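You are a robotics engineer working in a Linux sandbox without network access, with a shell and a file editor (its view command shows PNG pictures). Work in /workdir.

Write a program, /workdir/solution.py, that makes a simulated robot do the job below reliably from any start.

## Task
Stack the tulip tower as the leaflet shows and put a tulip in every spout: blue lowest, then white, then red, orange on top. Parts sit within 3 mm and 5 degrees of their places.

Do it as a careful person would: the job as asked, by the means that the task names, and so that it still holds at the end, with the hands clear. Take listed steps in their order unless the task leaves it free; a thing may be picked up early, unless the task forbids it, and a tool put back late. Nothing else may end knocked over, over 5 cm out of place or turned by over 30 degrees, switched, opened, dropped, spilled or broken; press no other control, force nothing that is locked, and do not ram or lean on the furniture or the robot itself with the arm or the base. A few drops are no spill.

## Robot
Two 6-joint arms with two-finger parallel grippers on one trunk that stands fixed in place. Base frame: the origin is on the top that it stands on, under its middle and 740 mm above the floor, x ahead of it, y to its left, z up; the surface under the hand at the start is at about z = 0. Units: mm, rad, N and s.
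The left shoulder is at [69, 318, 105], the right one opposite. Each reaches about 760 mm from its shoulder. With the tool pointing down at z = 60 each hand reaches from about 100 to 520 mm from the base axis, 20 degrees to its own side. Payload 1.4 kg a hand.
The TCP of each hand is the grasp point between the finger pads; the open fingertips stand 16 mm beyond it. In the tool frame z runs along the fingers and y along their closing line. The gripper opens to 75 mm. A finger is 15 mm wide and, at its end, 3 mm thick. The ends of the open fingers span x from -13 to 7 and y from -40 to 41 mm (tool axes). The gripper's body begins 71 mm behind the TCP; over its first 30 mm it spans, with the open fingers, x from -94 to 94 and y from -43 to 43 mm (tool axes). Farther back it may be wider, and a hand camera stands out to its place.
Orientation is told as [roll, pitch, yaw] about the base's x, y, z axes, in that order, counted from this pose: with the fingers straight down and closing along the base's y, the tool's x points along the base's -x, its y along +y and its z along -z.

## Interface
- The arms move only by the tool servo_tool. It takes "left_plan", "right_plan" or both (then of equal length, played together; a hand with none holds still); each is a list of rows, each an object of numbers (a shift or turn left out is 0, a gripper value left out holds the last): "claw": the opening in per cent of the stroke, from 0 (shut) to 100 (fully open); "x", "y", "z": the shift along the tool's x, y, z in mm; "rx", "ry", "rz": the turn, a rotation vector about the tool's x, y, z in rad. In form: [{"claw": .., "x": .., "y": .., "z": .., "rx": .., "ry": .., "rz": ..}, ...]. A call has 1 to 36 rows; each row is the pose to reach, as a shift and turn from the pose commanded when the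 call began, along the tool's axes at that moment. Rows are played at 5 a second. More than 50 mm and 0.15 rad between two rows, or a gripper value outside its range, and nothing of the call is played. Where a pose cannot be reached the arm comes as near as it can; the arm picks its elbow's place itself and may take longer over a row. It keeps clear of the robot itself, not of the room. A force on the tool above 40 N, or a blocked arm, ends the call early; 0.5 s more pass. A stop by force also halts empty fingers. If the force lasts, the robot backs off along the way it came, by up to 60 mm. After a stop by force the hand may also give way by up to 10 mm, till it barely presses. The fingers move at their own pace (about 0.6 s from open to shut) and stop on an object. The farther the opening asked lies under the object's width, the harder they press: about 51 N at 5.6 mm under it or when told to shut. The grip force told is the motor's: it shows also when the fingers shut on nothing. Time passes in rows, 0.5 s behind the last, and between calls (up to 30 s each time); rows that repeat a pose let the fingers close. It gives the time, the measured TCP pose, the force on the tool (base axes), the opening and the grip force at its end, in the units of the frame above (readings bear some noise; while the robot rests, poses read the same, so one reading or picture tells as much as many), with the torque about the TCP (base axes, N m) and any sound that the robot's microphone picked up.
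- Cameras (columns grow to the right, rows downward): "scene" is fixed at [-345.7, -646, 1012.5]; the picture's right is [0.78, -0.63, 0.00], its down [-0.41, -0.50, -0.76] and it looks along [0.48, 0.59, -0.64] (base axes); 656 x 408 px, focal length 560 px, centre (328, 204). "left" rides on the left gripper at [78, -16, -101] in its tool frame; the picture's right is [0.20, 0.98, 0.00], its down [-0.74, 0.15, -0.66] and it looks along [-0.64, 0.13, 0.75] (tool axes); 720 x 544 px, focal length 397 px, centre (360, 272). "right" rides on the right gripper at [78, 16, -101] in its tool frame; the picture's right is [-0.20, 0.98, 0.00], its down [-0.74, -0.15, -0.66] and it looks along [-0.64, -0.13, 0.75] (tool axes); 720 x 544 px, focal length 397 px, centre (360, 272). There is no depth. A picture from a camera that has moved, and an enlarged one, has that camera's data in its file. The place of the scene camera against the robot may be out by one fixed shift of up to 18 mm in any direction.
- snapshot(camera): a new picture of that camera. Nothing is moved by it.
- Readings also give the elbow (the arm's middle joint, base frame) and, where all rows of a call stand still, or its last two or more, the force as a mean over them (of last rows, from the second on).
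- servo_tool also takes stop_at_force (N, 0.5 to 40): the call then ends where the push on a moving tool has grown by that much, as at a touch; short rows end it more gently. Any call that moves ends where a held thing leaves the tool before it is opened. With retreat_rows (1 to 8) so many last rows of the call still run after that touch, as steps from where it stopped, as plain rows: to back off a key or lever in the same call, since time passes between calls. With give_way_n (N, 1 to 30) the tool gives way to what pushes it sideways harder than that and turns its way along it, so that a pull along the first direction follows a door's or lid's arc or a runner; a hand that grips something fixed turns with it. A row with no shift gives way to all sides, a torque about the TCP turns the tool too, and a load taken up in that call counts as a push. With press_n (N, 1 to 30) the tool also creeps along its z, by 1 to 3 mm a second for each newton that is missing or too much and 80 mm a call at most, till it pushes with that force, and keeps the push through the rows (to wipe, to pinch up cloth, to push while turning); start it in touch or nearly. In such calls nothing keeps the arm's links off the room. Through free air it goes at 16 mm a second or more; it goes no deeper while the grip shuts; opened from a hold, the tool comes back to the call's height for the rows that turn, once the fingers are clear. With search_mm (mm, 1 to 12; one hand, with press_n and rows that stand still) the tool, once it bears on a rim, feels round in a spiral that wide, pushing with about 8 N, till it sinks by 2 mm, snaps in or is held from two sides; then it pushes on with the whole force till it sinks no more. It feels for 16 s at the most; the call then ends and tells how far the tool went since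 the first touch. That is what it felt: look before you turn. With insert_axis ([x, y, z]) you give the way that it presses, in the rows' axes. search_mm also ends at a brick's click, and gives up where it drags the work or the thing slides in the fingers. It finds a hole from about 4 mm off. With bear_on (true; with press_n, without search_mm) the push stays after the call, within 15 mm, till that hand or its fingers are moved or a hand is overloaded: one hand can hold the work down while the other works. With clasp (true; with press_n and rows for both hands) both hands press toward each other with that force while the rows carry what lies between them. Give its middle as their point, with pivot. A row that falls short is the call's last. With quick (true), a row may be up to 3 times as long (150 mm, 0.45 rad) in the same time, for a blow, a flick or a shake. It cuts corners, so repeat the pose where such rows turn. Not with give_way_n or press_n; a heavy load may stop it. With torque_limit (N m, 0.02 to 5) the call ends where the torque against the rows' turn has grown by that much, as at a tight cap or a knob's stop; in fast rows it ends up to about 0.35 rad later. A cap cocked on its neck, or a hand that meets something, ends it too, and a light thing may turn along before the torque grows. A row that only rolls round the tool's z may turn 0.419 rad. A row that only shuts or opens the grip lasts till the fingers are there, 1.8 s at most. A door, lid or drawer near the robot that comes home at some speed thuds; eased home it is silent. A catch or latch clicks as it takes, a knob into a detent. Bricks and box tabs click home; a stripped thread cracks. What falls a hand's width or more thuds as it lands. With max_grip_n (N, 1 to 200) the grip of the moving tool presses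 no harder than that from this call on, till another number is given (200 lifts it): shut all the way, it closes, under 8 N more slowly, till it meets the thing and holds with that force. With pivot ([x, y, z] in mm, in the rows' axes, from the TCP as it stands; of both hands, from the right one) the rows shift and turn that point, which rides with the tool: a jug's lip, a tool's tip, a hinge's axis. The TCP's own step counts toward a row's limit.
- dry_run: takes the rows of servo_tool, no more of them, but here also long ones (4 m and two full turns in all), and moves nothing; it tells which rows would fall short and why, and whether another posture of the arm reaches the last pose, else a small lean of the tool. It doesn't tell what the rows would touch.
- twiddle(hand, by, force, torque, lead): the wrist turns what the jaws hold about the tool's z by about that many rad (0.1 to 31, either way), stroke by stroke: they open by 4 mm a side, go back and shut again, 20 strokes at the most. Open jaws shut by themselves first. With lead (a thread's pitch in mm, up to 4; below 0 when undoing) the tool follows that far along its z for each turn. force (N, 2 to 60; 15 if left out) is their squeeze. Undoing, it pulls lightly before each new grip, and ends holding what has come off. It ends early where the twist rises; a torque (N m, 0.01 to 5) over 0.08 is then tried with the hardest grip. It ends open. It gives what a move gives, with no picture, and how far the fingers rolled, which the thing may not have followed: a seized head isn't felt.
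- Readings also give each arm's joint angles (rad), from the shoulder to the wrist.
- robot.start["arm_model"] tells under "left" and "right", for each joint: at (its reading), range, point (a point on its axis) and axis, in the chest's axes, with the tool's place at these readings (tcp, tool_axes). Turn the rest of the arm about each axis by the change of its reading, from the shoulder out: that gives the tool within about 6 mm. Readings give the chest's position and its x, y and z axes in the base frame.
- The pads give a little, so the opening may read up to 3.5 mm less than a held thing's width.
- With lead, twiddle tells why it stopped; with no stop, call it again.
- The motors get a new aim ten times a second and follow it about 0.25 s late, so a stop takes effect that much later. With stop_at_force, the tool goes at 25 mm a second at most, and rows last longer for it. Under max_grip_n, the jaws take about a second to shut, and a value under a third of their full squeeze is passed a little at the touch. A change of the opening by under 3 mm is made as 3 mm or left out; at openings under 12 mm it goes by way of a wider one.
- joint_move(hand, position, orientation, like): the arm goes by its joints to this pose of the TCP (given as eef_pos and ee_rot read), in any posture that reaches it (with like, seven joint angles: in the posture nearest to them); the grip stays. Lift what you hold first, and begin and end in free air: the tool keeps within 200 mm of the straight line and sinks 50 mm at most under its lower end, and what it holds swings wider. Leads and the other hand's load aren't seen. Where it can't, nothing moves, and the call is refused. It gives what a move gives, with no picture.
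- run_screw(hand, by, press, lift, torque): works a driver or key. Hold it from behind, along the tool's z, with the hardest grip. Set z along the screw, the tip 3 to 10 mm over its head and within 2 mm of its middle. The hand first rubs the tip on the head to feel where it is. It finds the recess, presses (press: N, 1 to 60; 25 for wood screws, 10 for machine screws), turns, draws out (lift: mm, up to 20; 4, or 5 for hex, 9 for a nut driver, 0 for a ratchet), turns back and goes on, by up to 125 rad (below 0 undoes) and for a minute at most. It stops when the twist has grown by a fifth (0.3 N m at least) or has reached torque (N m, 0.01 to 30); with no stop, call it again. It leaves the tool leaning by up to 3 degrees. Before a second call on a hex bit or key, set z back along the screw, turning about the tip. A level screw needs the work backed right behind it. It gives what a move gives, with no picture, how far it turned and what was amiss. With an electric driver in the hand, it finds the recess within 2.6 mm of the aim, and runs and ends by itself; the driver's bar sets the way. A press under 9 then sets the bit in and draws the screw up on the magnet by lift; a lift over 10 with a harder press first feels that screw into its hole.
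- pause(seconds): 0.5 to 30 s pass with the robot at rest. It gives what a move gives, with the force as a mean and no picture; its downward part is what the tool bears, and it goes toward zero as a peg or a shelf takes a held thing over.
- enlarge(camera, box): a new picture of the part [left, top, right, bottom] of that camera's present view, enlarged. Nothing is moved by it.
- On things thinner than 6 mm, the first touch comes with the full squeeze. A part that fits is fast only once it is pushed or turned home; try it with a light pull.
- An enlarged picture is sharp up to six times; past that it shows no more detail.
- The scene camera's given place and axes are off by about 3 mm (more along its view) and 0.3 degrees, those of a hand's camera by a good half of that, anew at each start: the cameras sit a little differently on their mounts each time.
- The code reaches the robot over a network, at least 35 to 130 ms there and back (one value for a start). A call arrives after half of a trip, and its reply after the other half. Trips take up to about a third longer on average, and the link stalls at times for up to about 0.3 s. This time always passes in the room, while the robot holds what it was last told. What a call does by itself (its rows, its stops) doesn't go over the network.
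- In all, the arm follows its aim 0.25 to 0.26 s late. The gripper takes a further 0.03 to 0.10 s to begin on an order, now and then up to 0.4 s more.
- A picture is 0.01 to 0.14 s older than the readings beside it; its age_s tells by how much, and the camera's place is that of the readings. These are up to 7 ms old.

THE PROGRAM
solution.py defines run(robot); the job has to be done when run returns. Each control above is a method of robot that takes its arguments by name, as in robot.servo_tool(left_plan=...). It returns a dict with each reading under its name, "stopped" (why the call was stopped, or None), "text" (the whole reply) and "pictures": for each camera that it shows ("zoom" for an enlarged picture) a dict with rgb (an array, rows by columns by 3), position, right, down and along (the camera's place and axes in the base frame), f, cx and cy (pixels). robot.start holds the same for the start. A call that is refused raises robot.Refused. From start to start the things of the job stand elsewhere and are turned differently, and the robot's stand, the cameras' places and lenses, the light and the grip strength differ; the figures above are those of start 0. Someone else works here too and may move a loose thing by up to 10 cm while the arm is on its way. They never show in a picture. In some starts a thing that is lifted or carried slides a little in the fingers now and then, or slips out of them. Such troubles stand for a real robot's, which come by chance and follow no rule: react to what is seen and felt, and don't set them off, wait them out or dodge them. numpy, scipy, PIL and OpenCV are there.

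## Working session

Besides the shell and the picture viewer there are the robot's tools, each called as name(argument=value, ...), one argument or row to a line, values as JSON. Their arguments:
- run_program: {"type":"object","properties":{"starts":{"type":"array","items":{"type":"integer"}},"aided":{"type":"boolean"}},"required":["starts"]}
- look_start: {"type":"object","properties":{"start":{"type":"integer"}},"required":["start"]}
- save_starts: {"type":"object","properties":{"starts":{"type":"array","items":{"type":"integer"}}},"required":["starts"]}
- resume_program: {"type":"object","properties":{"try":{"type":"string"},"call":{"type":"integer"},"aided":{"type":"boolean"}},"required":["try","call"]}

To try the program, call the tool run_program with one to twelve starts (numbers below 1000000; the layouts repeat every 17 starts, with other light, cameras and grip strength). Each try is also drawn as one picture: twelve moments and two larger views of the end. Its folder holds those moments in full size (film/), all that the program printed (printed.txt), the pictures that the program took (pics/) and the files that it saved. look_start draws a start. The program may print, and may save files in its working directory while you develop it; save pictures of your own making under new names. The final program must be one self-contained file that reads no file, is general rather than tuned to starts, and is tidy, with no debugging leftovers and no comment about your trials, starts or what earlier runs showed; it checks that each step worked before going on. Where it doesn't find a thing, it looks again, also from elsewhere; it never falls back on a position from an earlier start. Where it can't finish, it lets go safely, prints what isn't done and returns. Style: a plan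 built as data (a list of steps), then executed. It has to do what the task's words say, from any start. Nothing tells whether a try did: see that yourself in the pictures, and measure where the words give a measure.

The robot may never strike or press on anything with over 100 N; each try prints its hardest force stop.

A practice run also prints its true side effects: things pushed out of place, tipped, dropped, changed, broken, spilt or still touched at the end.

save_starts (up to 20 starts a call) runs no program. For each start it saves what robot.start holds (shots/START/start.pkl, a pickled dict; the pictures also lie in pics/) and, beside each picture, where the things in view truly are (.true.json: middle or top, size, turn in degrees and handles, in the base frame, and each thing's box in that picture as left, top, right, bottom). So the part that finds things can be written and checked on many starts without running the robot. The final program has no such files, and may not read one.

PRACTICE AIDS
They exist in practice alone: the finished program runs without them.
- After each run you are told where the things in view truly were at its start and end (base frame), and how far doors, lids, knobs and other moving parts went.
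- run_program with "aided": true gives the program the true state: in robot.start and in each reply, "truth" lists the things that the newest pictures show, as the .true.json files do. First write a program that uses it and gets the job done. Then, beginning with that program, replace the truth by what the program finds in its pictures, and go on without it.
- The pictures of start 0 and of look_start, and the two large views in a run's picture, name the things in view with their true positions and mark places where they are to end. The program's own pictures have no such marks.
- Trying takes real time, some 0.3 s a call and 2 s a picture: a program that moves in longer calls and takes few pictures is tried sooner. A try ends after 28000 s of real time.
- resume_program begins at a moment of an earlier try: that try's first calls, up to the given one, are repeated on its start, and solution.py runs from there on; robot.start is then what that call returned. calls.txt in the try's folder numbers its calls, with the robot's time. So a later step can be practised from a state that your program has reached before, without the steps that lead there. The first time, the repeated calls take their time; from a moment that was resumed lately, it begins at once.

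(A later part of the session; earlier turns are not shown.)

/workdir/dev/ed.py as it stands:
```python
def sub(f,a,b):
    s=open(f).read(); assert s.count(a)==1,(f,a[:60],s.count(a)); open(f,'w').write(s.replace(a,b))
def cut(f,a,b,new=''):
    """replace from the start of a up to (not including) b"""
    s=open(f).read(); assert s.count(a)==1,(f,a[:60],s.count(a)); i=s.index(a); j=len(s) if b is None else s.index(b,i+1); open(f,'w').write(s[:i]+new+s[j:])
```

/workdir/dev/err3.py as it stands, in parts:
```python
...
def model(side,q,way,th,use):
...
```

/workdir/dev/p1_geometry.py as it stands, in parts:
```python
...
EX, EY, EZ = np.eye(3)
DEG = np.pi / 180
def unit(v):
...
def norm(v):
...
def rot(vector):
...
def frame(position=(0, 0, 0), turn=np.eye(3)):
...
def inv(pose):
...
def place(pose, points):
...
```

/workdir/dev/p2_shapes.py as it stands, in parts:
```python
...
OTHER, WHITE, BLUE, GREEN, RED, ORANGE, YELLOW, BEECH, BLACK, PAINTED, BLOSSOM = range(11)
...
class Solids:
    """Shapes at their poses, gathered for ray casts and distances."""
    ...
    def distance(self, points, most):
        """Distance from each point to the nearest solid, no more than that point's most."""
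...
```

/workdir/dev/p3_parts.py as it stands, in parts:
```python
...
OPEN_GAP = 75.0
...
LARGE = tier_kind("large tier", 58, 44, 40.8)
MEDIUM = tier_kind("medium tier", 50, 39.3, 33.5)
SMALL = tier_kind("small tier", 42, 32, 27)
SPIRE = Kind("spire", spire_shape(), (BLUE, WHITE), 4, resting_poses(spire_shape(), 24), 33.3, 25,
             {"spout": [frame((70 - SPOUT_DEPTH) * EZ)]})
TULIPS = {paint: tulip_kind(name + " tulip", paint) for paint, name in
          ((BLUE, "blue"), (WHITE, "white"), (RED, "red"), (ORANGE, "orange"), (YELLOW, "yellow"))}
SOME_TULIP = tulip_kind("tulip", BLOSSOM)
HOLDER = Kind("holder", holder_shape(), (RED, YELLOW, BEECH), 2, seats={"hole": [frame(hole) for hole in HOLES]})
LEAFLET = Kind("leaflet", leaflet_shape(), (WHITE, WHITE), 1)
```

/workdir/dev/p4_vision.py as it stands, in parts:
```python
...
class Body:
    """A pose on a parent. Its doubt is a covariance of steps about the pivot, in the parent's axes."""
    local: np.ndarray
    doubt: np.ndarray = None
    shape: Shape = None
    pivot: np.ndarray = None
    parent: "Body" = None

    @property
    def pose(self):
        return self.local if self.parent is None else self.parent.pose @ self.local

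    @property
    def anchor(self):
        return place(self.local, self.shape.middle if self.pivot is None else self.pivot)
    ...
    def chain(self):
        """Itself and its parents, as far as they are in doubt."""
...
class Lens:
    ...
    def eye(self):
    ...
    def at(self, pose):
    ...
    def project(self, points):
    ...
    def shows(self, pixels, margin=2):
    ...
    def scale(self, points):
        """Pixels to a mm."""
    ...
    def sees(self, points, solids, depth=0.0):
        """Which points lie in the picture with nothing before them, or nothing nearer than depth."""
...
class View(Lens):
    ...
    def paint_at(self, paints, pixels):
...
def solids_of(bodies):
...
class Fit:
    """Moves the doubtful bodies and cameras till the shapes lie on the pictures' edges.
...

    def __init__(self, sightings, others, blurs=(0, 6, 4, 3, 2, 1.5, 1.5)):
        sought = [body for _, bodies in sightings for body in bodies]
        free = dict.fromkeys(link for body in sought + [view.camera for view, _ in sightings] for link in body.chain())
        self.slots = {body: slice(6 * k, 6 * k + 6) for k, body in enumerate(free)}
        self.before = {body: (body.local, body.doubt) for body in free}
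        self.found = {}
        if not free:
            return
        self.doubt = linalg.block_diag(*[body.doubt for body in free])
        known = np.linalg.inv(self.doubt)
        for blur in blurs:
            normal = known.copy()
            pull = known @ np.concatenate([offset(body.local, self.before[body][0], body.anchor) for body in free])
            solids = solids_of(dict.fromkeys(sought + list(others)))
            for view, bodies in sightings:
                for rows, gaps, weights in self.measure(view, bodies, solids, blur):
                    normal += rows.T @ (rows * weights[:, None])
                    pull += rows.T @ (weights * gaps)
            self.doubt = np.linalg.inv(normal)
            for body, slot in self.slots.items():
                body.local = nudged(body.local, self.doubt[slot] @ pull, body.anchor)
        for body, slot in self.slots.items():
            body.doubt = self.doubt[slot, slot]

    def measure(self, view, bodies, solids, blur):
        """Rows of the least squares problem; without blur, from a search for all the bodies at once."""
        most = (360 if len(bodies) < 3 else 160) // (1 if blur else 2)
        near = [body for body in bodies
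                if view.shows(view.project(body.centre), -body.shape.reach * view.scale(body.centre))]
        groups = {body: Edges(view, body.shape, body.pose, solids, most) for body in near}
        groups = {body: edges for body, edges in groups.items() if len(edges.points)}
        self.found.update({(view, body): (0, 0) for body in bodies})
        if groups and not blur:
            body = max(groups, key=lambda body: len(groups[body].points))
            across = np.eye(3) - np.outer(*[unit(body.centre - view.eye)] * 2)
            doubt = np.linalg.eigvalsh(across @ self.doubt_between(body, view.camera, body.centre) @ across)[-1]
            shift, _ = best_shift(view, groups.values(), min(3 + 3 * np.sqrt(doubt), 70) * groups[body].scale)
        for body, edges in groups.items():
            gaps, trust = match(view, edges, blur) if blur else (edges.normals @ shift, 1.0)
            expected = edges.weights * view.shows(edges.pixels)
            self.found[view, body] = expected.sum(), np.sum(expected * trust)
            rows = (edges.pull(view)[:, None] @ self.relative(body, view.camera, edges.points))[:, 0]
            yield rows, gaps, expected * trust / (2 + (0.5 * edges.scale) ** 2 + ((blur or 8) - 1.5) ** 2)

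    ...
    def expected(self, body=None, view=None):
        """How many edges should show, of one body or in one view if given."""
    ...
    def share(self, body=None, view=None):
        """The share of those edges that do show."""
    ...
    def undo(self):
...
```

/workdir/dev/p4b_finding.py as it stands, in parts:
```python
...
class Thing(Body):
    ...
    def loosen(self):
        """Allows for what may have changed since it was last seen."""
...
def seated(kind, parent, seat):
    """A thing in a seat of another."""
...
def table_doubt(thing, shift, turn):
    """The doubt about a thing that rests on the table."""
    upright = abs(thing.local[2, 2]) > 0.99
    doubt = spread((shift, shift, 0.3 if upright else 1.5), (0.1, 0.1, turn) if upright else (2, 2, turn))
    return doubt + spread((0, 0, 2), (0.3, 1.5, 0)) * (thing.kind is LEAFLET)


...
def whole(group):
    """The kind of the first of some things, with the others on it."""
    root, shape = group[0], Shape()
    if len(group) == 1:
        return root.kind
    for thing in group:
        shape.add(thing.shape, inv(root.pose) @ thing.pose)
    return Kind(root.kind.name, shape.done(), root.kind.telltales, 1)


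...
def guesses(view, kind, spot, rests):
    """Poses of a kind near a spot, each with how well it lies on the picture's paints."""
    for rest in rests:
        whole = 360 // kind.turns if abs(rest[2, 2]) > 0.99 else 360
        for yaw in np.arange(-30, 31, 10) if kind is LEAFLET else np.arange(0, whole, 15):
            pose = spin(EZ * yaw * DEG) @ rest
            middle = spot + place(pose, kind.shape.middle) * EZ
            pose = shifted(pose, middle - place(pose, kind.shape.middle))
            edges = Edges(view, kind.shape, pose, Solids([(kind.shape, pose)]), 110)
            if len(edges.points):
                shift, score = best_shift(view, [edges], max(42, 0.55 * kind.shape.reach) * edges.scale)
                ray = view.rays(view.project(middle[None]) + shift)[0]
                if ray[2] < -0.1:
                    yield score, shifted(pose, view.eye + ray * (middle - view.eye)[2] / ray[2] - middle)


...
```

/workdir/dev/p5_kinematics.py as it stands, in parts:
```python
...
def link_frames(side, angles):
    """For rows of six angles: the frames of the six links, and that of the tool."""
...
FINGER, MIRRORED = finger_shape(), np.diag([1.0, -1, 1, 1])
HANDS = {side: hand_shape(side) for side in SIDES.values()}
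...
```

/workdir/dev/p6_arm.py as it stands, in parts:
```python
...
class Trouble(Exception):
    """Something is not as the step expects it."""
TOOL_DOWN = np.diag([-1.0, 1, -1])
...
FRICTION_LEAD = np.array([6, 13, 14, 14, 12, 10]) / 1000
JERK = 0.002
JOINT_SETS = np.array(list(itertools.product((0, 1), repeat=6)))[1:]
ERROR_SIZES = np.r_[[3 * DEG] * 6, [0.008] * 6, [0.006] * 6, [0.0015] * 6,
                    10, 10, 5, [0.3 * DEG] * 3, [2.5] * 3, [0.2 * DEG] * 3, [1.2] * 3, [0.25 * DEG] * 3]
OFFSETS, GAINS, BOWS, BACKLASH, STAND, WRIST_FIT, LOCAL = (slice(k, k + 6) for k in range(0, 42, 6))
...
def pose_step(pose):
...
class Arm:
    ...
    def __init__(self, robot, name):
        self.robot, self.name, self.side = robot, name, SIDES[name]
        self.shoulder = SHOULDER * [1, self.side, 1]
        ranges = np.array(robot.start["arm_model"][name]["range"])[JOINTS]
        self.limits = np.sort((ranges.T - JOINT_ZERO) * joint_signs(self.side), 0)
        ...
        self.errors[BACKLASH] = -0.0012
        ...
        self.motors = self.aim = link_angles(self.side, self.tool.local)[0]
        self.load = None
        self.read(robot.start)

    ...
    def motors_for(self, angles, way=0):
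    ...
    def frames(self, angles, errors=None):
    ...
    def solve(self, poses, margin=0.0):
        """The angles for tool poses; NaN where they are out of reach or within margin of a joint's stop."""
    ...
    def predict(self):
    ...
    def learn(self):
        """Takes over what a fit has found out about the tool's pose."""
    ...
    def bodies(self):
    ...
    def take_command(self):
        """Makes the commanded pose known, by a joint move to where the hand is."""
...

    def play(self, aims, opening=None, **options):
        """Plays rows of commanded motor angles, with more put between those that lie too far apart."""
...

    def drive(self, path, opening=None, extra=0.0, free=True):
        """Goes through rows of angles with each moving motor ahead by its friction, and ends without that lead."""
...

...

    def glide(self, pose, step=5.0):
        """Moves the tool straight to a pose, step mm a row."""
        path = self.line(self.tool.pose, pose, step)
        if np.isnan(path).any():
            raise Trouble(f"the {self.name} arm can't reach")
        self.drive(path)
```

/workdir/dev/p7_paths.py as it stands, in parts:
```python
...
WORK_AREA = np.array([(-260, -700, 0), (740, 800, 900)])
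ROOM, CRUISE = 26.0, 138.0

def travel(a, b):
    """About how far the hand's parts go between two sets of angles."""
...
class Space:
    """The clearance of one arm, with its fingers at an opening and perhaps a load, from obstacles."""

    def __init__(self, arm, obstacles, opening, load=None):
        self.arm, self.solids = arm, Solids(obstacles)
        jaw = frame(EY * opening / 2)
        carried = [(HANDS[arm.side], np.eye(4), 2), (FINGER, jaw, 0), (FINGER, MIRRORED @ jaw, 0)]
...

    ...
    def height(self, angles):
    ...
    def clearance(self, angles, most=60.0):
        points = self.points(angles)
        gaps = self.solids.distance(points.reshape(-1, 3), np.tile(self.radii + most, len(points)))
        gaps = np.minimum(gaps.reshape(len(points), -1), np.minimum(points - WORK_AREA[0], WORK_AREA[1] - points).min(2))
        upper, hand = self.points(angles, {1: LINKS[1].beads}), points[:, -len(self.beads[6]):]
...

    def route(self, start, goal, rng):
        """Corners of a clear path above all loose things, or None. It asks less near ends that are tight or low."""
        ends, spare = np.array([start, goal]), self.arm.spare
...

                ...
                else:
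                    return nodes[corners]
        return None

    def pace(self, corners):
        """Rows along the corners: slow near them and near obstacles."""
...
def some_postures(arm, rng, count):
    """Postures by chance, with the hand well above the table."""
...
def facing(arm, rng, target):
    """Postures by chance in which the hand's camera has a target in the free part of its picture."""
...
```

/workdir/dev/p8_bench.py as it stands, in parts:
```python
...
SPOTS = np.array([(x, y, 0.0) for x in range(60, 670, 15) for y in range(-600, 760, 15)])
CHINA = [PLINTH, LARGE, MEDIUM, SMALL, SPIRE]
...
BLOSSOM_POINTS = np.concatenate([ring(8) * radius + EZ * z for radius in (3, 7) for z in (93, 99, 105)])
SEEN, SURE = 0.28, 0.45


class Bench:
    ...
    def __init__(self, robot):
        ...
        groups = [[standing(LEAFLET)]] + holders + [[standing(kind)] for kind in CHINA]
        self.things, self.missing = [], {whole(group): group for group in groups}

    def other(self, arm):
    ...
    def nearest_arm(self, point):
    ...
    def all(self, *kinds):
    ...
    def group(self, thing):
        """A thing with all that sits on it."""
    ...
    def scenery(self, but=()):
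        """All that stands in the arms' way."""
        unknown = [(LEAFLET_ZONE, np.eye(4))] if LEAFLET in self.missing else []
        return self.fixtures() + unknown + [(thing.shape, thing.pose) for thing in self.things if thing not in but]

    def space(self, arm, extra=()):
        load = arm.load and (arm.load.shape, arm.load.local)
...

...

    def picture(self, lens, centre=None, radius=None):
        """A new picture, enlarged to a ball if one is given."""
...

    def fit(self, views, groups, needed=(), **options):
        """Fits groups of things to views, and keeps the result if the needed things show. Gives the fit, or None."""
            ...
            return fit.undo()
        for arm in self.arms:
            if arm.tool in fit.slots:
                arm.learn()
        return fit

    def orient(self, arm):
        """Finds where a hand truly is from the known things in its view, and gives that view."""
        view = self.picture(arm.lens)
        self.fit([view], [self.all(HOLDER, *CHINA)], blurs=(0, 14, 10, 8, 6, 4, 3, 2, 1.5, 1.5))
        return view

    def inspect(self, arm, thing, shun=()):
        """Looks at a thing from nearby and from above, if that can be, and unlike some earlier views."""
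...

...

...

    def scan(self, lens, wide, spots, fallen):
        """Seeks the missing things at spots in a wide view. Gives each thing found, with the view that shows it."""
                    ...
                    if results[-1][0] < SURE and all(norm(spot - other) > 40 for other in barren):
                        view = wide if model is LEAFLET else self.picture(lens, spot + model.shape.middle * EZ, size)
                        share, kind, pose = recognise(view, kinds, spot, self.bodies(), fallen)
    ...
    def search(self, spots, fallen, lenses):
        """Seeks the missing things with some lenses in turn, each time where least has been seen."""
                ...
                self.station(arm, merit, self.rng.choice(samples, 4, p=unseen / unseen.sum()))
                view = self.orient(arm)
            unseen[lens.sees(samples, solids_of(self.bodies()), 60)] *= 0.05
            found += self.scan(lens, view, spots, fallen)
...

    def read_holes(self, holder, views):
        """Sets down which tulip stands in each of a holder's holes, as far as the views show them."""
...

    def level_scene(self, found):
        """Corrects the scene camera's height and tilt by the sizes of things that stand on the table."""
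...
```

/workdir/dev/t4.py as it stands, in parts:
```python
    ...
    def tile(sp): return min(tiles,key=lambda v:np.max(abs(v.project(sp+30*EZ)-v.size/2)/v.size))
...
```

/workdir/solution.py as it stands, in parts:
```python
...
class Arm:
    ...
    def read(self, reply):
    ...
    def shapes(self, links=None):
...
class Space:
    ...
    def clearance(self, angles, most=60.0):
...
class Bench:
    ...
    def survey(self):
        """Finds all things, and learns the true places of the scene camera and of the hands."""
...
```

View /tmp/a.png

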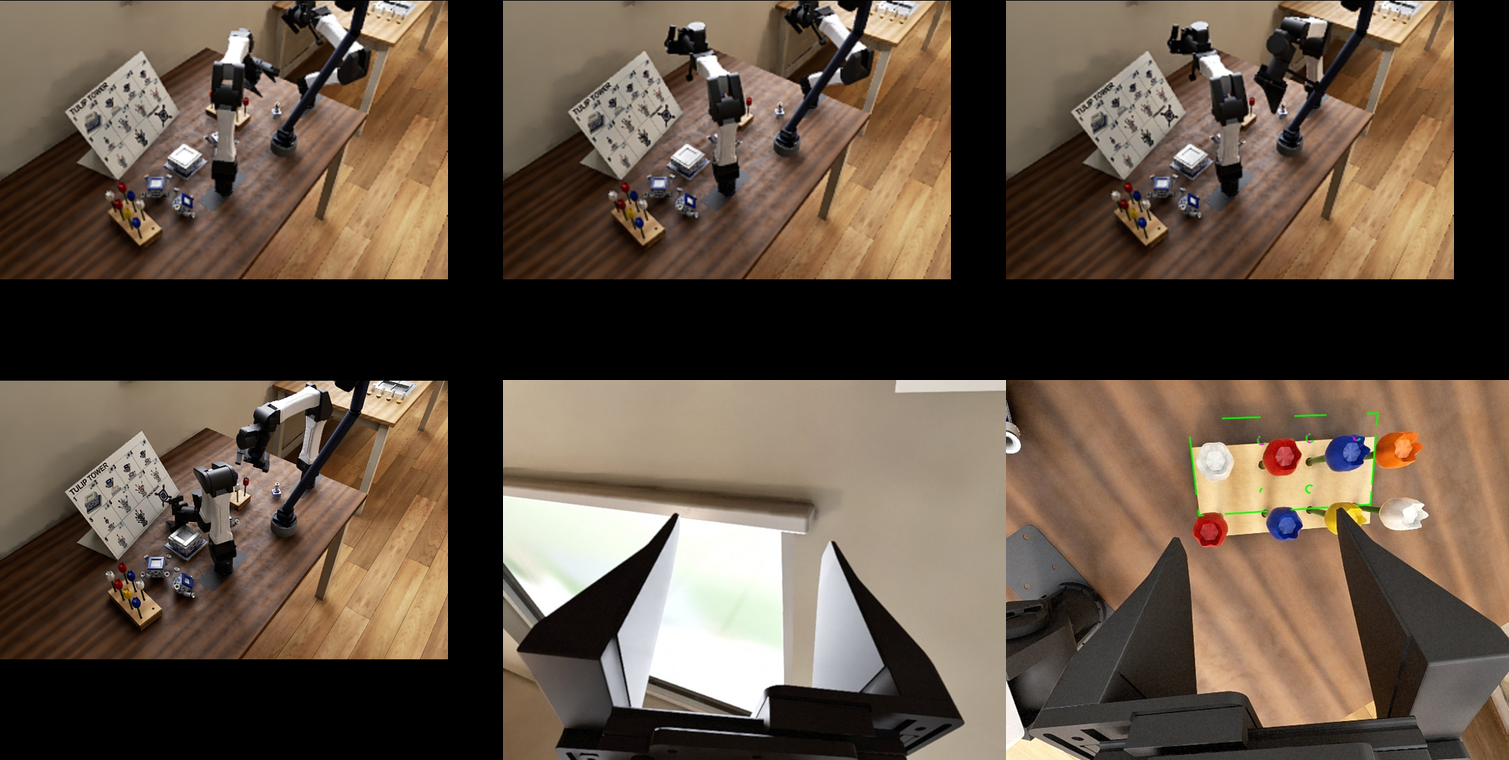

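```bash
cd /workdir/dev && cat > rp.py <<'EOF'
"""replay helper: from rp import *; R=Replay(dir)"""
import pickle,cv2,numpy as np,os,sys
class End(BaseException): pass
class Replay:
    class Refused(Exception): pass
    def __init__(s,d,stop=None,strict=True):
        s.f=open(d+'/calls.pkl','rb');s.start=pickle.load(s.f);s.n=0;s.stop=stop;s.strict=strict
    def __getattr__(s,name):
        def call(**kw):
            if s.stop and s.n>=s.stop: raise End()
            try: nm,k,r=pickle.load(s.f)
            except EOFError: raise End()
            if nm!=name: print('DIVERGED at',s.n+1,nm,name);raise End()
            if k is None: raise s.Refused(r)
            s.n+=1;s.last=r
            r['pictures']={c:dict(p,rgb=cv2.imdecode(p['rgb'],1)) for c,p in r['pictures'].items()}
            return r
        return call
def calls(d):
    f=open(d+'/calls.pkl','rb');pickle.load(f)
    while 1:
        try: yield pickle.load(f)
        except EOFError: return
def load(d,path=None):
    """namespace of the program as it was run"""
    ns={'__name__':'prog'};src=path or d+'/solution.py'
    exec(compile(open(src).read(),src,'exec'),ns);ns['Recorder']=lambda r:r
    return ns
EOF
ls ../runs/017_start3; mkdir -p /tmp/w && cd /tmp/w && cat > t.py <<'EOF'
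import sys;sys.path.insert(0,'/workdir/dev')
from rp import *
for s,stop in ((3,32),(7,51)):
    d='/workdir/runs/017_start%d'%s
    ns=load(d,'/workdir/solution.py');ns['DRAW']=False
    R=Replay(d,stop);b=ns['Bench'](R)
    o=ns['Bench'].orient
    def orient(self,arm):
        print(R.n,arm.name,np.sqrt(np.diag(arm.tool.doubt)[:3]),np.degrees(np.sqrt(np.diag(arm.tool.doubt)[3:])),np.degrees(arm.angles));return o(self,arm)
    ns['Bench'].orient=orient
    try: b.survey()
    except End: pass
    for a in b.arms: print(np.degrees(a.errors[:6]),a.errors[24:27])
    if s==7:
        a=b.arms[0];sp=ns['Space'](a,b.arms[1].shapes(),75);print(sp.clearance(a.angles[None],300))
EOF
python t.py
```

```text
calls.pkl
calls.txt
dev.log
film
film.png
fits
pics
printed.txt
solution.py
world.pklTraceback (most recent call last):
  File "/tmp/w/t.py", line 5, in <module>
    ns=load(d,'/workdir/solution.py');ns['DRAW']=False
  File "/workdir/dev/rp.py", line 27, in load
    exec(compile(open(src).read(),src,'exec'),ns);ns['Recorder']=lambda r:r
    ~~~~^^^^^^^^^^^^^^^^^^^^^^^^^^^^^^^^^^^^^^^^^
  File "/workdir/solution.py", line 422, in <module>
    @dataclass(eq=False)
     ~~~~~~~~~^^^^^^^^^^
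    return _process_class(cls, init, repr, eq, order, unsafe_hash,
                          frozen, match_args, kw_only, slots,
                          weakref_slot)
    and _is_type(type, cls, dataclasses, dataclasses.KW_ONLY,
        ~~~~~~~~^^^^^^^^^^^^^^^^^^^^^^^^^^^^^^^^^^^^^^^^^^^^^
                 _is_kw_only))):
                 ^^^^^^^^^^^^
    ns = sys.modules.get(cls.__module__).__dict__
         ^^^^^^^^^^^^^^^^^^^^^^^^^^^^^^^^^^^^^^^^
AttributeError: 'NoneType' object has no attribute '__dict__'. Did you mean: '__dir__'?
```

```bash
cd /workdir/dev && sed -i "s/ns={'__name__':'prog'}/ns={'__name__':'__main__'}/" rp.py && sed -i 's/parent: "Body" = None/parent: object = None/' p4_vision.py && cd /tmp/w && export OMP_NUM_THREADS=1 OPENBLAS_NUM_THREADS=1 && python t.py
```

```text
19 left [21.5 19.7 22.7] [3.7 4.8 4.3] [-30.7   9.4 -12.8  81.9 -12.6 -65.4]
21 left [5.8 4.4 2.4] [0.5 0.5 0.6] [-60.8  13.6  -8.4  73.4 -20.8 -68.8]
23 left [5.3 4.6 3.8] [0.7 0.7 1.1] [-29.8 -15.8  17.4  77.8  11.   68.9]
25 right [23.9 19.4 23.3] [5.2 3.  4.4] [ 87.6  16.  -18.8  79.5  -8.9 -42.4]
27 right [19.7 21.5 23.8] [5.1 3.5 4.3] [ 65.    4.2  -7.5  75.1 -18.9 -67. ]
29 right [5.9 5.7 4.5] [1.  0.8 1.3] [ 46.8 -21.3  23.1  82.2  11.3  78.8]
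31 right [5.  7.2 2.4] [0.6 0.7 0.8] [-34.2 -19.6  23.7  81.7  22.2  76.3]
[ 0.1  0.7  0.9 -1.9 -0.4 -1.1] [-3.  -8.8 -2.4]
[-0.1  2.1  1.8  1.2 -2.  -0.1] [ 10.  -13.5  -0.1]
40 left [23.7 17.2 24. ] [4.9 3.8 4.1] [-61.2   8.8  -5.2  69.7 -26.9 -55.8]
42 left [12.9 11.4  6.6] [1.3 1.2 2.2] [ 36.8 -25.4  21.9  81.7   2.1  77.2]
44 left [5.2 4.7 5.8] [1.3 0.8 0.6] [-33.7  -5.8  19.5 -10.2  12.8  15.3]
45 right [18.7 14.9 24.8] [2.7 5.5 4.2] [-17.4 -48.4  32.4  45.6 -31.1 -31. ]
47 right [24.7 19.3 28.8] [5.3 3.  4.3] [ 83.4   3.6  -4.7  54.6 -19.  -65.7]
50 right [6.6 4.9 5.1] [0.8 0.9 1. ] [ 93.9  22.2 -45.3  70.6  -1.   70.6]
[-0.4 -0.6  1.2 -0.6  1.7  0.8] [ 1.4  4.6 -1.7]
[ 0.8  0.6 -0.3 -1.6 -0.   1.1] [-3.5  5.5 -0.4]
[32.7]
```

```bash
cd /tmp/w && cat > t.py <<'EOF'
import sys;sys.path.insert(0,'/workdir/dev')
from rp import *
for s in (3,0,1,38,22,6,8):
    d='/workdir/runs/017_start%d'%s
    ns=load(d);ns['DRAW']=False
    R=Replay(d);b=ns['Bench'](R)
    o=ns['Bench'].orient;out=[]
    def orient(self,arm):
        if s==3 and R.n==31: arm.doubt=arm.doubt*9;arm.predict()
        T,D=arm.tool.local,arm.tool.doubt;v=o(self,arm);e=ns['offset'](T,arm.tool.local,T[:3,3])
        if s==3 and R.n==32: print(e[:3],np.degrees(e[3:]),e@np.linalg.solve(D/9,e))
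        out.append('%s%.0f'%(arm.name[0],e@np.linalg.solve(D,e)));return v
    ns['Bench'].orient=orient
    try: b.survey()
    except End: pass
    print(s,*out,[a.errors[24:27].round() for a in b.arms],[np.degrees(a.errors[:6]).round(1) for a in b.arms],[(a.errors[6:12]*100).round(1) for a in b.arms], (b.scene.camera.local[:3,3]-R.start['pictures']['scene']['position']).round(1))
EOF
export OMP_NUM_THREADS=1 OPENBLAS_NUM_THREADS=1; python t.py 2>&1 | sed 's/array//g'
```

```text
[ 6.5 14.7  6.2] [ 0.6 -1.3 -0.7] 18.197663455302724
DIVERGED at 35 servo_tool snapshot
3 l1 l4 l2 r0 r2 r5 r2 [([-3., -9., -2.]), ([ 22., -12.,  -2.])] [([ 0.1,  0.7,  0.9, -1.9, -0.4, -1.1]), ([ 0.6,  0.3,  3.3,  1.8, -1.1,  0.9])] [([-0.3,  0.2, -0.1, -0.1, -0.4, -0.3]), ([ 0.1,  0.5, -0.4,  0.1,  0.3,  0.1])] [ 0.   0.  -2.4]
0 l4 l1 l3 r1 r1 r1 l1 l3 r0 r1 [([-19.,  -7.,  -2.]), ([-2., -3., -5.])] [([-0.3, -0.2,  0.2, -2.4,  0.7, -3.4]), ([ 0.2, -0.5,  0.2,  1.8, -1.4, -0.2])] [([-0.2,  0.2, -0.3, -0.1, -0.4, -0.2]), ([ 0.1,  0.4, -0.2,  0. , -0.3, -0.1])] [-0.  -0.   9.4]
1 l3 l7 l1 r1 r1 r3 l3 l3 r2 [([-7.,  8., -4.]), ([-1., 13., -2.])] [([-0.8, -0.1,  0.6, -2.6,  3.1, -3.8]), ([ 0.1,  0.4, -0.2, -0.8,  0.8, -1.3])] [([-0.2,  0.5, -0.4,  0. , -0. , -0.2]), ([-0. ,  0.1, -0.1,  0. , -0.5, -0. ])] [-0.   0.  14.8]
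38 l3 l3 l1 r1 r1 r4 l1 r3 r1 [([-12.,  -4.,  -3.]), ([11.,  0., -2.])] [([ 0.1, -0.4,  0.6, -3.5,  0.4,  1.4]), ([ 0.3,  0.8,  0.2,  1.9, -0.1, -1.5])] [([-0.1,  0.2, -0.2, -0.1, -0.2, -0.1]), ([-0.1, -0. , -0.5,  0.1, -0.6,  0. ])] [-0.  -0.  14.3]
22 l2 l2 l1 r0 r3 r1 l1 r2 r1 [([-10.,  -6.,  -2.]), ([ 7.,  2., -4.])] [([ 0.1,  0. , -0.4, -2.2,  0.1,  2.6]), ([ 0. , -0.2,  0.7,  0.7, -0.6, -1.2])] [([ 0. ,  0.1, -0.1, -0.1,  0.1, -0.2]), ([ 0.2,  0.2, -0.2, -0.2, -0. ,  0. ])] [-0.  -0.   9.4]
6 l2 l5 l2 r2 r3 r1 l0 r0 [([-2., 15., -2.]), ([-12.,  16.,   0.])] [([-0.8, -0.6,  1.6,  0.8,  1.3,  1.4]), ([ 0.3,  0.4,  0.2, -0.1, -0.7, -0.7])] [([ 0.2,  0.3, -0.1, -0. , -0.1,  0.1]), ([ 0. ,  0.2, -0.2, -0.1,  0. ,  0.1])] [-0.   0.   7.2]
8 l3 l3 l2 r4 r4 r1 l1 r0 l5 l2 l2 [([-16.,   0.,  -4.]), ([-20.,   5.,  -3.])] [([-0. , -0.1,  0.8, -0.3, -0.5, -3.9]), ([-0.3, -0.5,  1.4, -1.4, -0.9, -0.3])] [([ 0.1,  0.1, -0.1, -0.2, -0.6, -0.1]), ([ 0.3, -0.2,  0.4, -0.2, -0.1, -0.1])] [0.  0.  0.8]
```

```bash
cd /workdir/dev && python - <<'EOF'
from ed import *
sub('p6_arm.py','10, 10, 5, [0.3','13, 13, 5, [0.3')
sub('p6_arm.py','self.load = None\n','self.load, self.sore = None, []\n')
cut('p6_arm.py','    def play(self','    def drive(','''    def rows(self, aims):
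        poses = link_frames(self.side, np.r_[[self.aim], aims])[:, 6]
        return [dict(zip(("x", "y", "z", "rx", "ry", "rz"), row)) for row in pose_step(inv(poses[0]) @ poses[1:]).tolist()]

    def allows(self, path):
        """Whether the robot's own controller would let the arm go along a path."""
        aims = self.motors_for(path[np.unique(np.linspace(0, len(path) - 1, 30).astype(int))])
        try:
            return "short" not in self.robot.dry_run(**{self.name + "_plan": self.rows(aims)})["text"]
        except self.robot.Refused:
            return False

    def play(self, aims, opening=None, **options):
        """Plays rows of commanded motor angles, with more put between those that lie too far apart."""
        ends = np.r_[[self.aim], aims]
        poses = link_frames(self.side, ends)[:, 6]
        steps = pose_step(inv(poses[:-1]) @ poses[1:])
        counts = np.maximum(norm(steps[:, :3]) / 46, norm(steps[:, 3:]) / 0.135).astype(int) + 2
        aims = np.concatenate([np.linspace(*pair)[1:] for pair in zip(ends, ends[1:], counts)])
        for first in range(0, len(aims), 36):
            rows = self.rows(aims[first:first + 36])
            if opening is not None:
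                rows = [dict(row, claw=float(np.clip(opening / OPEN_GAP * 100, 0, 100))) for row in rows]
            reply = self.robot.servo_tool(**{self.name + "_plan": rows}, **options)
            self.aim = aims[first:first + 36][-1]
            self.read(reply)
            if reply["stopped"] or "out of reach" in reply["text"] or abs(self.motors - self.aim).max() > 0.08:
                self.take_command()
                raise Trouble(f"the {self.name} arm stopped: {reply['stopped'] or 'it fell short'}")

    def jaws(self, opening):
        if abs(opening - self.gap) > 3:
            self.play(np.array([self.aim] * 2), opening, max_grip_n=GRIP_FORCE)

''')
sub('p6_arm.py','JERK = 0.002\n','JERK = 0.002\nGRIP_FORCE = 30\n')
sub('p6_arm.py','''    def glide(self, pose, step=5.0):
        """Moves the tool straight to a pose, step mm a row."""''','''    def glide(self, pose, step=5.0, free=True):
        """Moves the tool straight to a pose, step mm a row; free if it will touch nothing."""''')
sub('p6_arm.py','''can't reach")
        self.drive(path)''','''can't reach")
        self.drive(path, free=free)''')
sub('p4_vision.py','''others, blurs=(0, 6, 4, 3, 2, 1.5, 1.5)):
        sought''','''others, blurs=(0, 6, 4, 3, 2, 1.5, 1.5), sigmas=4):
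        self.sigmas = sigmas
        sought''')
sub('p4_vision.py','min(3 + 3 * np.sqrt(doubt), 70)','min(self.sigmas * (1 + np.sqrt(doubt)), 80)')
sub('p4_vision.py','''        most = (360 if len(bodies) < 3 else 160) // (1 if blur else 2)
        near = [body for body in bodies
                if view.shows(view.project(body.centre), -body.shape.reach * view.scale(body.centre))]
''','''        near = [body for body in bodies
                if view.shows(view.project(body.centre), -body.shape.reach * view.scale(body.centre))]
        most = min(1200 // (len(near) + 2), 360) // (1 if blur else 2)
''')
f='p8_bench.py'
sub(f,'self.things, self.missing = [], {whole(group): group for group in groups}','self.things, self.missing = [], {whole(group): group for group in groups}\n        self.leaflet = groups[0][0]')
sub(f,'if LEAFLET in self.missing else []','if self.leaflet not in self.things else []')
sub(f,'wide if model is LEAFLET else','wide if model.name == LEAFLET.name else')
sub('p4b_finding.py','''    if len(group) == 1:
        return root.kind
''','''    if len(group) == 1:
        return copy.copy(root.kind)
''')
sub('p4b_finding.py','(thing.kind is LEAFLET)','(thing.shape is LEAFLET.shape)')
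sub('p4b_finding.py','if kind is LEAFLET else','if kind.shape is LEAFLET.shape else')
sub(f,'model.name == LEAFLET.name','model.shape is LEAFLET.shape')
cut(f,'    def space(self','    def picture(','''    def space(self, arm, avoid=()):
        """The room of an arm, in which the other one is also avoided at some postures."""
        other, load = self.other(arm), arm.load and (arm.load.shape, arm.load.local)
        shapes = [shape for links in other.frames(np.array([other.angles, *avoid])) for shape in other.shapes(links)]
        return Space(arm, self.scenery([arm.load]), arm.gap, load, shapes)

    def move(self, arm, goals):
        """Takes an arm to the first of some postures to which there is a clear way."""
        space = self.space(arm)
        for goal in goals:
            if travel(goal, arm.angles) < 1:
                return
            for corners in space.routes(arm.angles, goal, self.rng):
                path = space.pace(corners)
                if arm.allows(path):
                    return arm.drive(path)
        raise Trouble(f"no clear way for the {arm.name} arm")

    def station(self, arm, merit, targets=(), avoid=(), company=None):
        """Takes an arm to a clear posture of high merit that faces one of the targets, if there are any.

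        The merit is a function of its lens there and of the solids that would then be about, with company in
        place of the other arm if given.
        """
        space = self.space(arm, avoid)
        options = [facing(arm, self.rng, target) for target in targets]
        options = np.r_[[arm.angles], self.rng.permutation(np.concatenate([np.zeros((0, 6))] + options))[:400],
                        some_postures(arm, self.rng, 40 if options else 300)]
        room = np.minimum(space.clearance(options) - ROOM, space.height(options) - CRUISE) - arm.spare
        options = options[room >= min(5, room.max())][:200]
        rest = self.scenery() + (company or self.other(arm).shapes())
        merits = [merit(arm.lens.at(links[6] @ arm.camera.local), Solids(rest + arm.shapes(links)))
                  for links in arm.frames(options)]
        away = travel(options, arm.angles)
        self.move(arm, options[np.argsort(away / 6000 + 0.03 * (away > 1) - merits)[:4]])

''')
cut(f,'    def fit(self','    def inspect(','''    def fit(self, views, groups, needed=()):
        """Fits groups of things to views, without the views that don't agree. Gives the fit if the needed things show."""
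        for thing in {link for group in groups for body in group for link in body.chain() if isinstance(link, Thing)}:
            thing.loosen()
        for blurs, sigmas in SEARCHES:
            fit = Fit([(view, group) for view in views for group in groups], self.bodies(), blurs, sigmas)
            sound = [view for view in views if fit.expected(view=view) < 30 or fit.share(view=view) > SEEN]
            if sound == views and min(fit.share(thing) for thing in needed or [None]) > SEEN:
                for arm in self.arms:
                    if arm.tool in fit.slots:
                        arm.learn()
                return fit
            fit.undo()
        return self.fit(sound, groups, needed) if 0 < len(sound) < len(views) else None

    def orient(self, arm):
        """Finds where a hand truly is from the known things in its view. Gives that view, or None if none showed."""
        view = self.picture(arm.lens)
        return view if self.fit([view], [[thing for thing in self.things if thing is not self.leaflet]]) else None

''')
sub(f,'SEEN, SURE = 0.28, 0.45\n','SEEN, SURE = 0.27, 0.45\nSEARCHES = [((0, 8, 6, 4, 3, 2, 1.5), 4), ((0, 16, 12, 9, 7, 5, 4, 3, 2, 1.5), 10)]\n')
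cut(f,'    def inspect(','    def scan(','''    def inspect(self, arm, thing, shun):
        """Looks at a thing from nearby and above, but not from the places to shun, to which this one is added."""
        points = place(thing.pose, BLOSSOM_POINTS if thing.kind.is_tulip else thing.shape.vertices[::3])

        def merit(lens, solids):
            seen = lens.sees(points, solids, 20 if thing.kind.is_tulip else 2 * thing.shape.reach).mean()
            again = sum(np.exp(-norm(lens.eye - eye) / 120) for eye in shun)
            return seen * (1 + unit(lens.eye - thing.centre)[2]) * lens.scale(thing.centre) ** 0.3 - min(again, 0.6)

        self.station(arm, merit, [points.mean(0)])
        shun.append(arm.lens.eye)
        return self.orient(arm)

''')
sub(f,'''                view = self.orient(arm)
            unseen''','''                view = self.orient(arm) or self.picture(lens)
            unseen''')
cut(f,'    def read_holes(','    def level_scene','''    def read_colours(self, tulips, views):
        """Sets down the colours of tulips as far as the views show them, and forgets those that aren't there."""
        solids, paints = solids_of(self.bodies()), np.array([*TULIPS, BLACK])
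        for tulip in tulips:
            points = place(tulip.pose, BLOSSOM_POINTS)
            votes = np.concatenate([view.paint_at(paints[:, None], view.project(points[view.sees(points, solids, 20)]))
                                    for view in views], 1)
            votes = votes[:-1, (votes[-1] < 0.5) | (votes[:-1].max(0) > 0.5)]
            if votes.shape[1] > 24 and votes.mean(1).max() < 0.3:
                self.things.remove(tulip)
            elif votes.shape[1] > 24:
                tulip.kind = TULIPS[paints[votes.mean(1).argmax()]]
                tulip.shape = tulip.kind.shape

    def read_holder(self, holder):
        """Finds out which tulip stands in which of a holder's holes."""
        self.things = [thing for thing in self.things if thing.parent is not holder]
        self.things += [seated(SOME_TULIP, holder, seat) for seat in HOLDER.seats["hole"]]
        shun, unread = [], [holder]
        while unread and len(shun) < 5:
            views = [self.inspect(self.nearest_arm(holder.centre), unread[0], shun)]
            if views[0]:
                views.append(self.picture(self.scene, holder.centre + 45 * EZ, 130))
                if self.fit(views, [self.group(holder)], [holder]):
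                    self.read_colours([thing for thing in self.all(SOME_TULIP) if thing.parent is holder], views)
                    unread = [thing for thing in self.all(SOME_TULIP) if thing.parent is holder]

''')
cut(f,'        for arm in self.arms:\n            views, china',None,'''        for arm in self.arms:
            shun, china = [], sorted(self.all(*CHINA), key=lambda thing: abs(norm(thing.centre - arm.shoulder) - 380))
            views = (self.inspect(arm, thing, shun) for thing in (china * 6)[:6])
            if len(list(itertools.islice(filter(None, views), 3))) < 2:
                raise Trouble(f"the {arm.name} hand's camera shows too little to tell where the hand is")
        self.search(SPOTS, True, ([arm.lens for arm in self.arms] + [self.scene]) * 3)
        for holder in self.all(HOLDER):
            self.read_holder(holder)
''')
f='p7_paths.py'
sub(f,'''    """The clearance of one arm, with its fingers at an opening and perhaps a load, from obstacles."""

    def __init__(self, arm, obstacles, opening, load=None):
        self.arm, self.solids = arm, Solids(obstacles)
''','''    """The clearance of one arm, with its fingers at an opening and perhaps a load, from obstacles and the other arm."""

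    def __init__(self, arm, obstacles, opening, load=None, partner=()):
        self.arm, self.solids, self.partner = arm, Solids(obstacles), Solids(partner)
''')
sub(f,'''        gaps = self.solids.distance(points.reshape(-1, 3), np.tile(self.radii + most, len(points)))
''','''        flat, most = points.reshape(-1, 3), np.tile(self.radii + most, len(points))
        gaps = np.minimum(self.solids.distance(flat, most), self.partner.distance(flat, most + ARM_GAP) - ARM_GAP)
''')
sub(f,'ROOM, CRUISE = 26.0, 138.0','ROOM, CRUISE, ARM_GAP = 26.0, 138.0, 25.0')
sub(f,'''    def route(self, start, goal, rng):
        """Corners of a clear path above all loose things, or None. It asks less near ends that are tight or low."""''','''    def routes(self, start, goal, rng):
        """Corners of clear paths above all loose things. It asks less near ends that are tight or low."""''')
sub(f,'''                    return nodes[corners]
        return None
''','''                    yield nodes[corners]
                    break
''')
EOF
cat > t6.py <<'EOF'
from dv import *
for kind in (LARGE,MEDIUM,SMALL,SPIRE,SOME_TULIP):
  S=Solids([(kind.shape,np.eye(4))])
  for hold in (kind.hold,kind.hold+4):
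    out=[]
    for a in range(-30,121,10):
        g=frame(hold*EZ,rot(-a*DEG*EY)@TOOL_DOWN);r=[]
        for gap in np.linspace(kind.width+(3 if kind.is_tulip else 2),kind.opening,4):
            b=np.r_[np.c_[place(frame(EY*gap/2),FINGER.beads[:,:3]),FINGER.beads[:,3]],HANDS[1].beads]
            r.append((S.distance(place(g,b[:,:3]),b[:,3]+50)-b[:,3]).min())
        out.append('%d:%.0f/%.0f'%(a,min(r),r[-1]))
    print(kind.name,hold,*out)
EOF
python t6.py
```

```text
large tier 40 -30:-6/-6 -20:-6/-6 -10:-1/-1 0:1/5 10:1/8 20:1/8 30:1/8 40:1/8 50:1/8 60:1/3 70:-3/-1 80:-8/-5 90:-12/-11 100:-10/-7 110:-10/-7 120:-9/-7
large tier 44 -30:-5/-5 -20:-4/-3 -10:1/2 0:1/8 10:1/8 20:1/8 30:1/8 40:1/8 50:1/8 60:1/6 70:1/1 80:-5/-2 90:-10/-7 100:-11/-10 110:-10/-6 120:-9/-9
medium tier 40 -30:-6/-5 -20:-5/-4 -10:-2/1 0:1/4 10:1/7 20:1/11 30:1/11 40:1/11 50:1/6 60:0/1 70:-4/-4 80:-7/-6 90:-11/-8 100:-11/-8 110:-12/-7 120:-12/-9
medium tier 44 -30:-7/-5 -20:-3/-1 -10:1/2 0:1/5 10:1/9 20:1/11 30:1/11 40:1/11 50:1/9 60:1/4 70:-2/-2 80:-6/-6 90:-9/-6 100:-9/-7 110:-10/-7 120:-10/-6
small tier 40 -30:-7/-7 -20:-5/-4 -10:-2/-2 0:-0/-0 10:1/3 20:1/8 30:1/9 40:1/8 50:1/4 60:-2/-1 70:-7/-4 80:-9/-8 90:-8/-7 100:-11/-8 110:-11/-7 120:-10/-7
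small tier 44 -30:-5/-4 -20:-3/-3 -10:-1/-1 0:1/2 10:1/6 20:1/10 30:1/10 40:1/9 50:1/7 60:1/3 70:-3/-1 80:-7/-5 90:-9/-9 100:-9/-7 110:-12/-9 120:-12/-7
spire 25 -30:1/11 -20:1/11 -10:1/11 0:1/11 10:1/11 20:1/11 30:1/11 40:1/11 50:1/11 60:1/11 70:1/11 80:1/11 90:1/11 100:1/11 110:1/11 120:1/11
spire 29 -30:1/11 -20:1/11 -10:1/11 0:1/11 10:1/11 20:1/11 30:1/11 40:1/11 50:1/11 60:1/11 70:1/11 80:1/11 90:1/11 100:1/11 110:1/11 120:1/11
tulip 98 -30:1/7 -20:1/7 -10:1/7 0:1/7 10:1/7 20:1/7 30:1/7 40:1/7 50:1/7 60:1/7 70:1/7 80:1/7 90:1/7 100:1/7 110:1/7 120:1/7
tulip 102 -30:1/7 -20:1/7 -10:1/7 0:1/7 10:1/7 20:2/7 30:2/7 40:1/7 50:1/7 60:1/7 70:1/7 80:1/7 90:1/7 100:1/7 110:1/7 120:1/7
```

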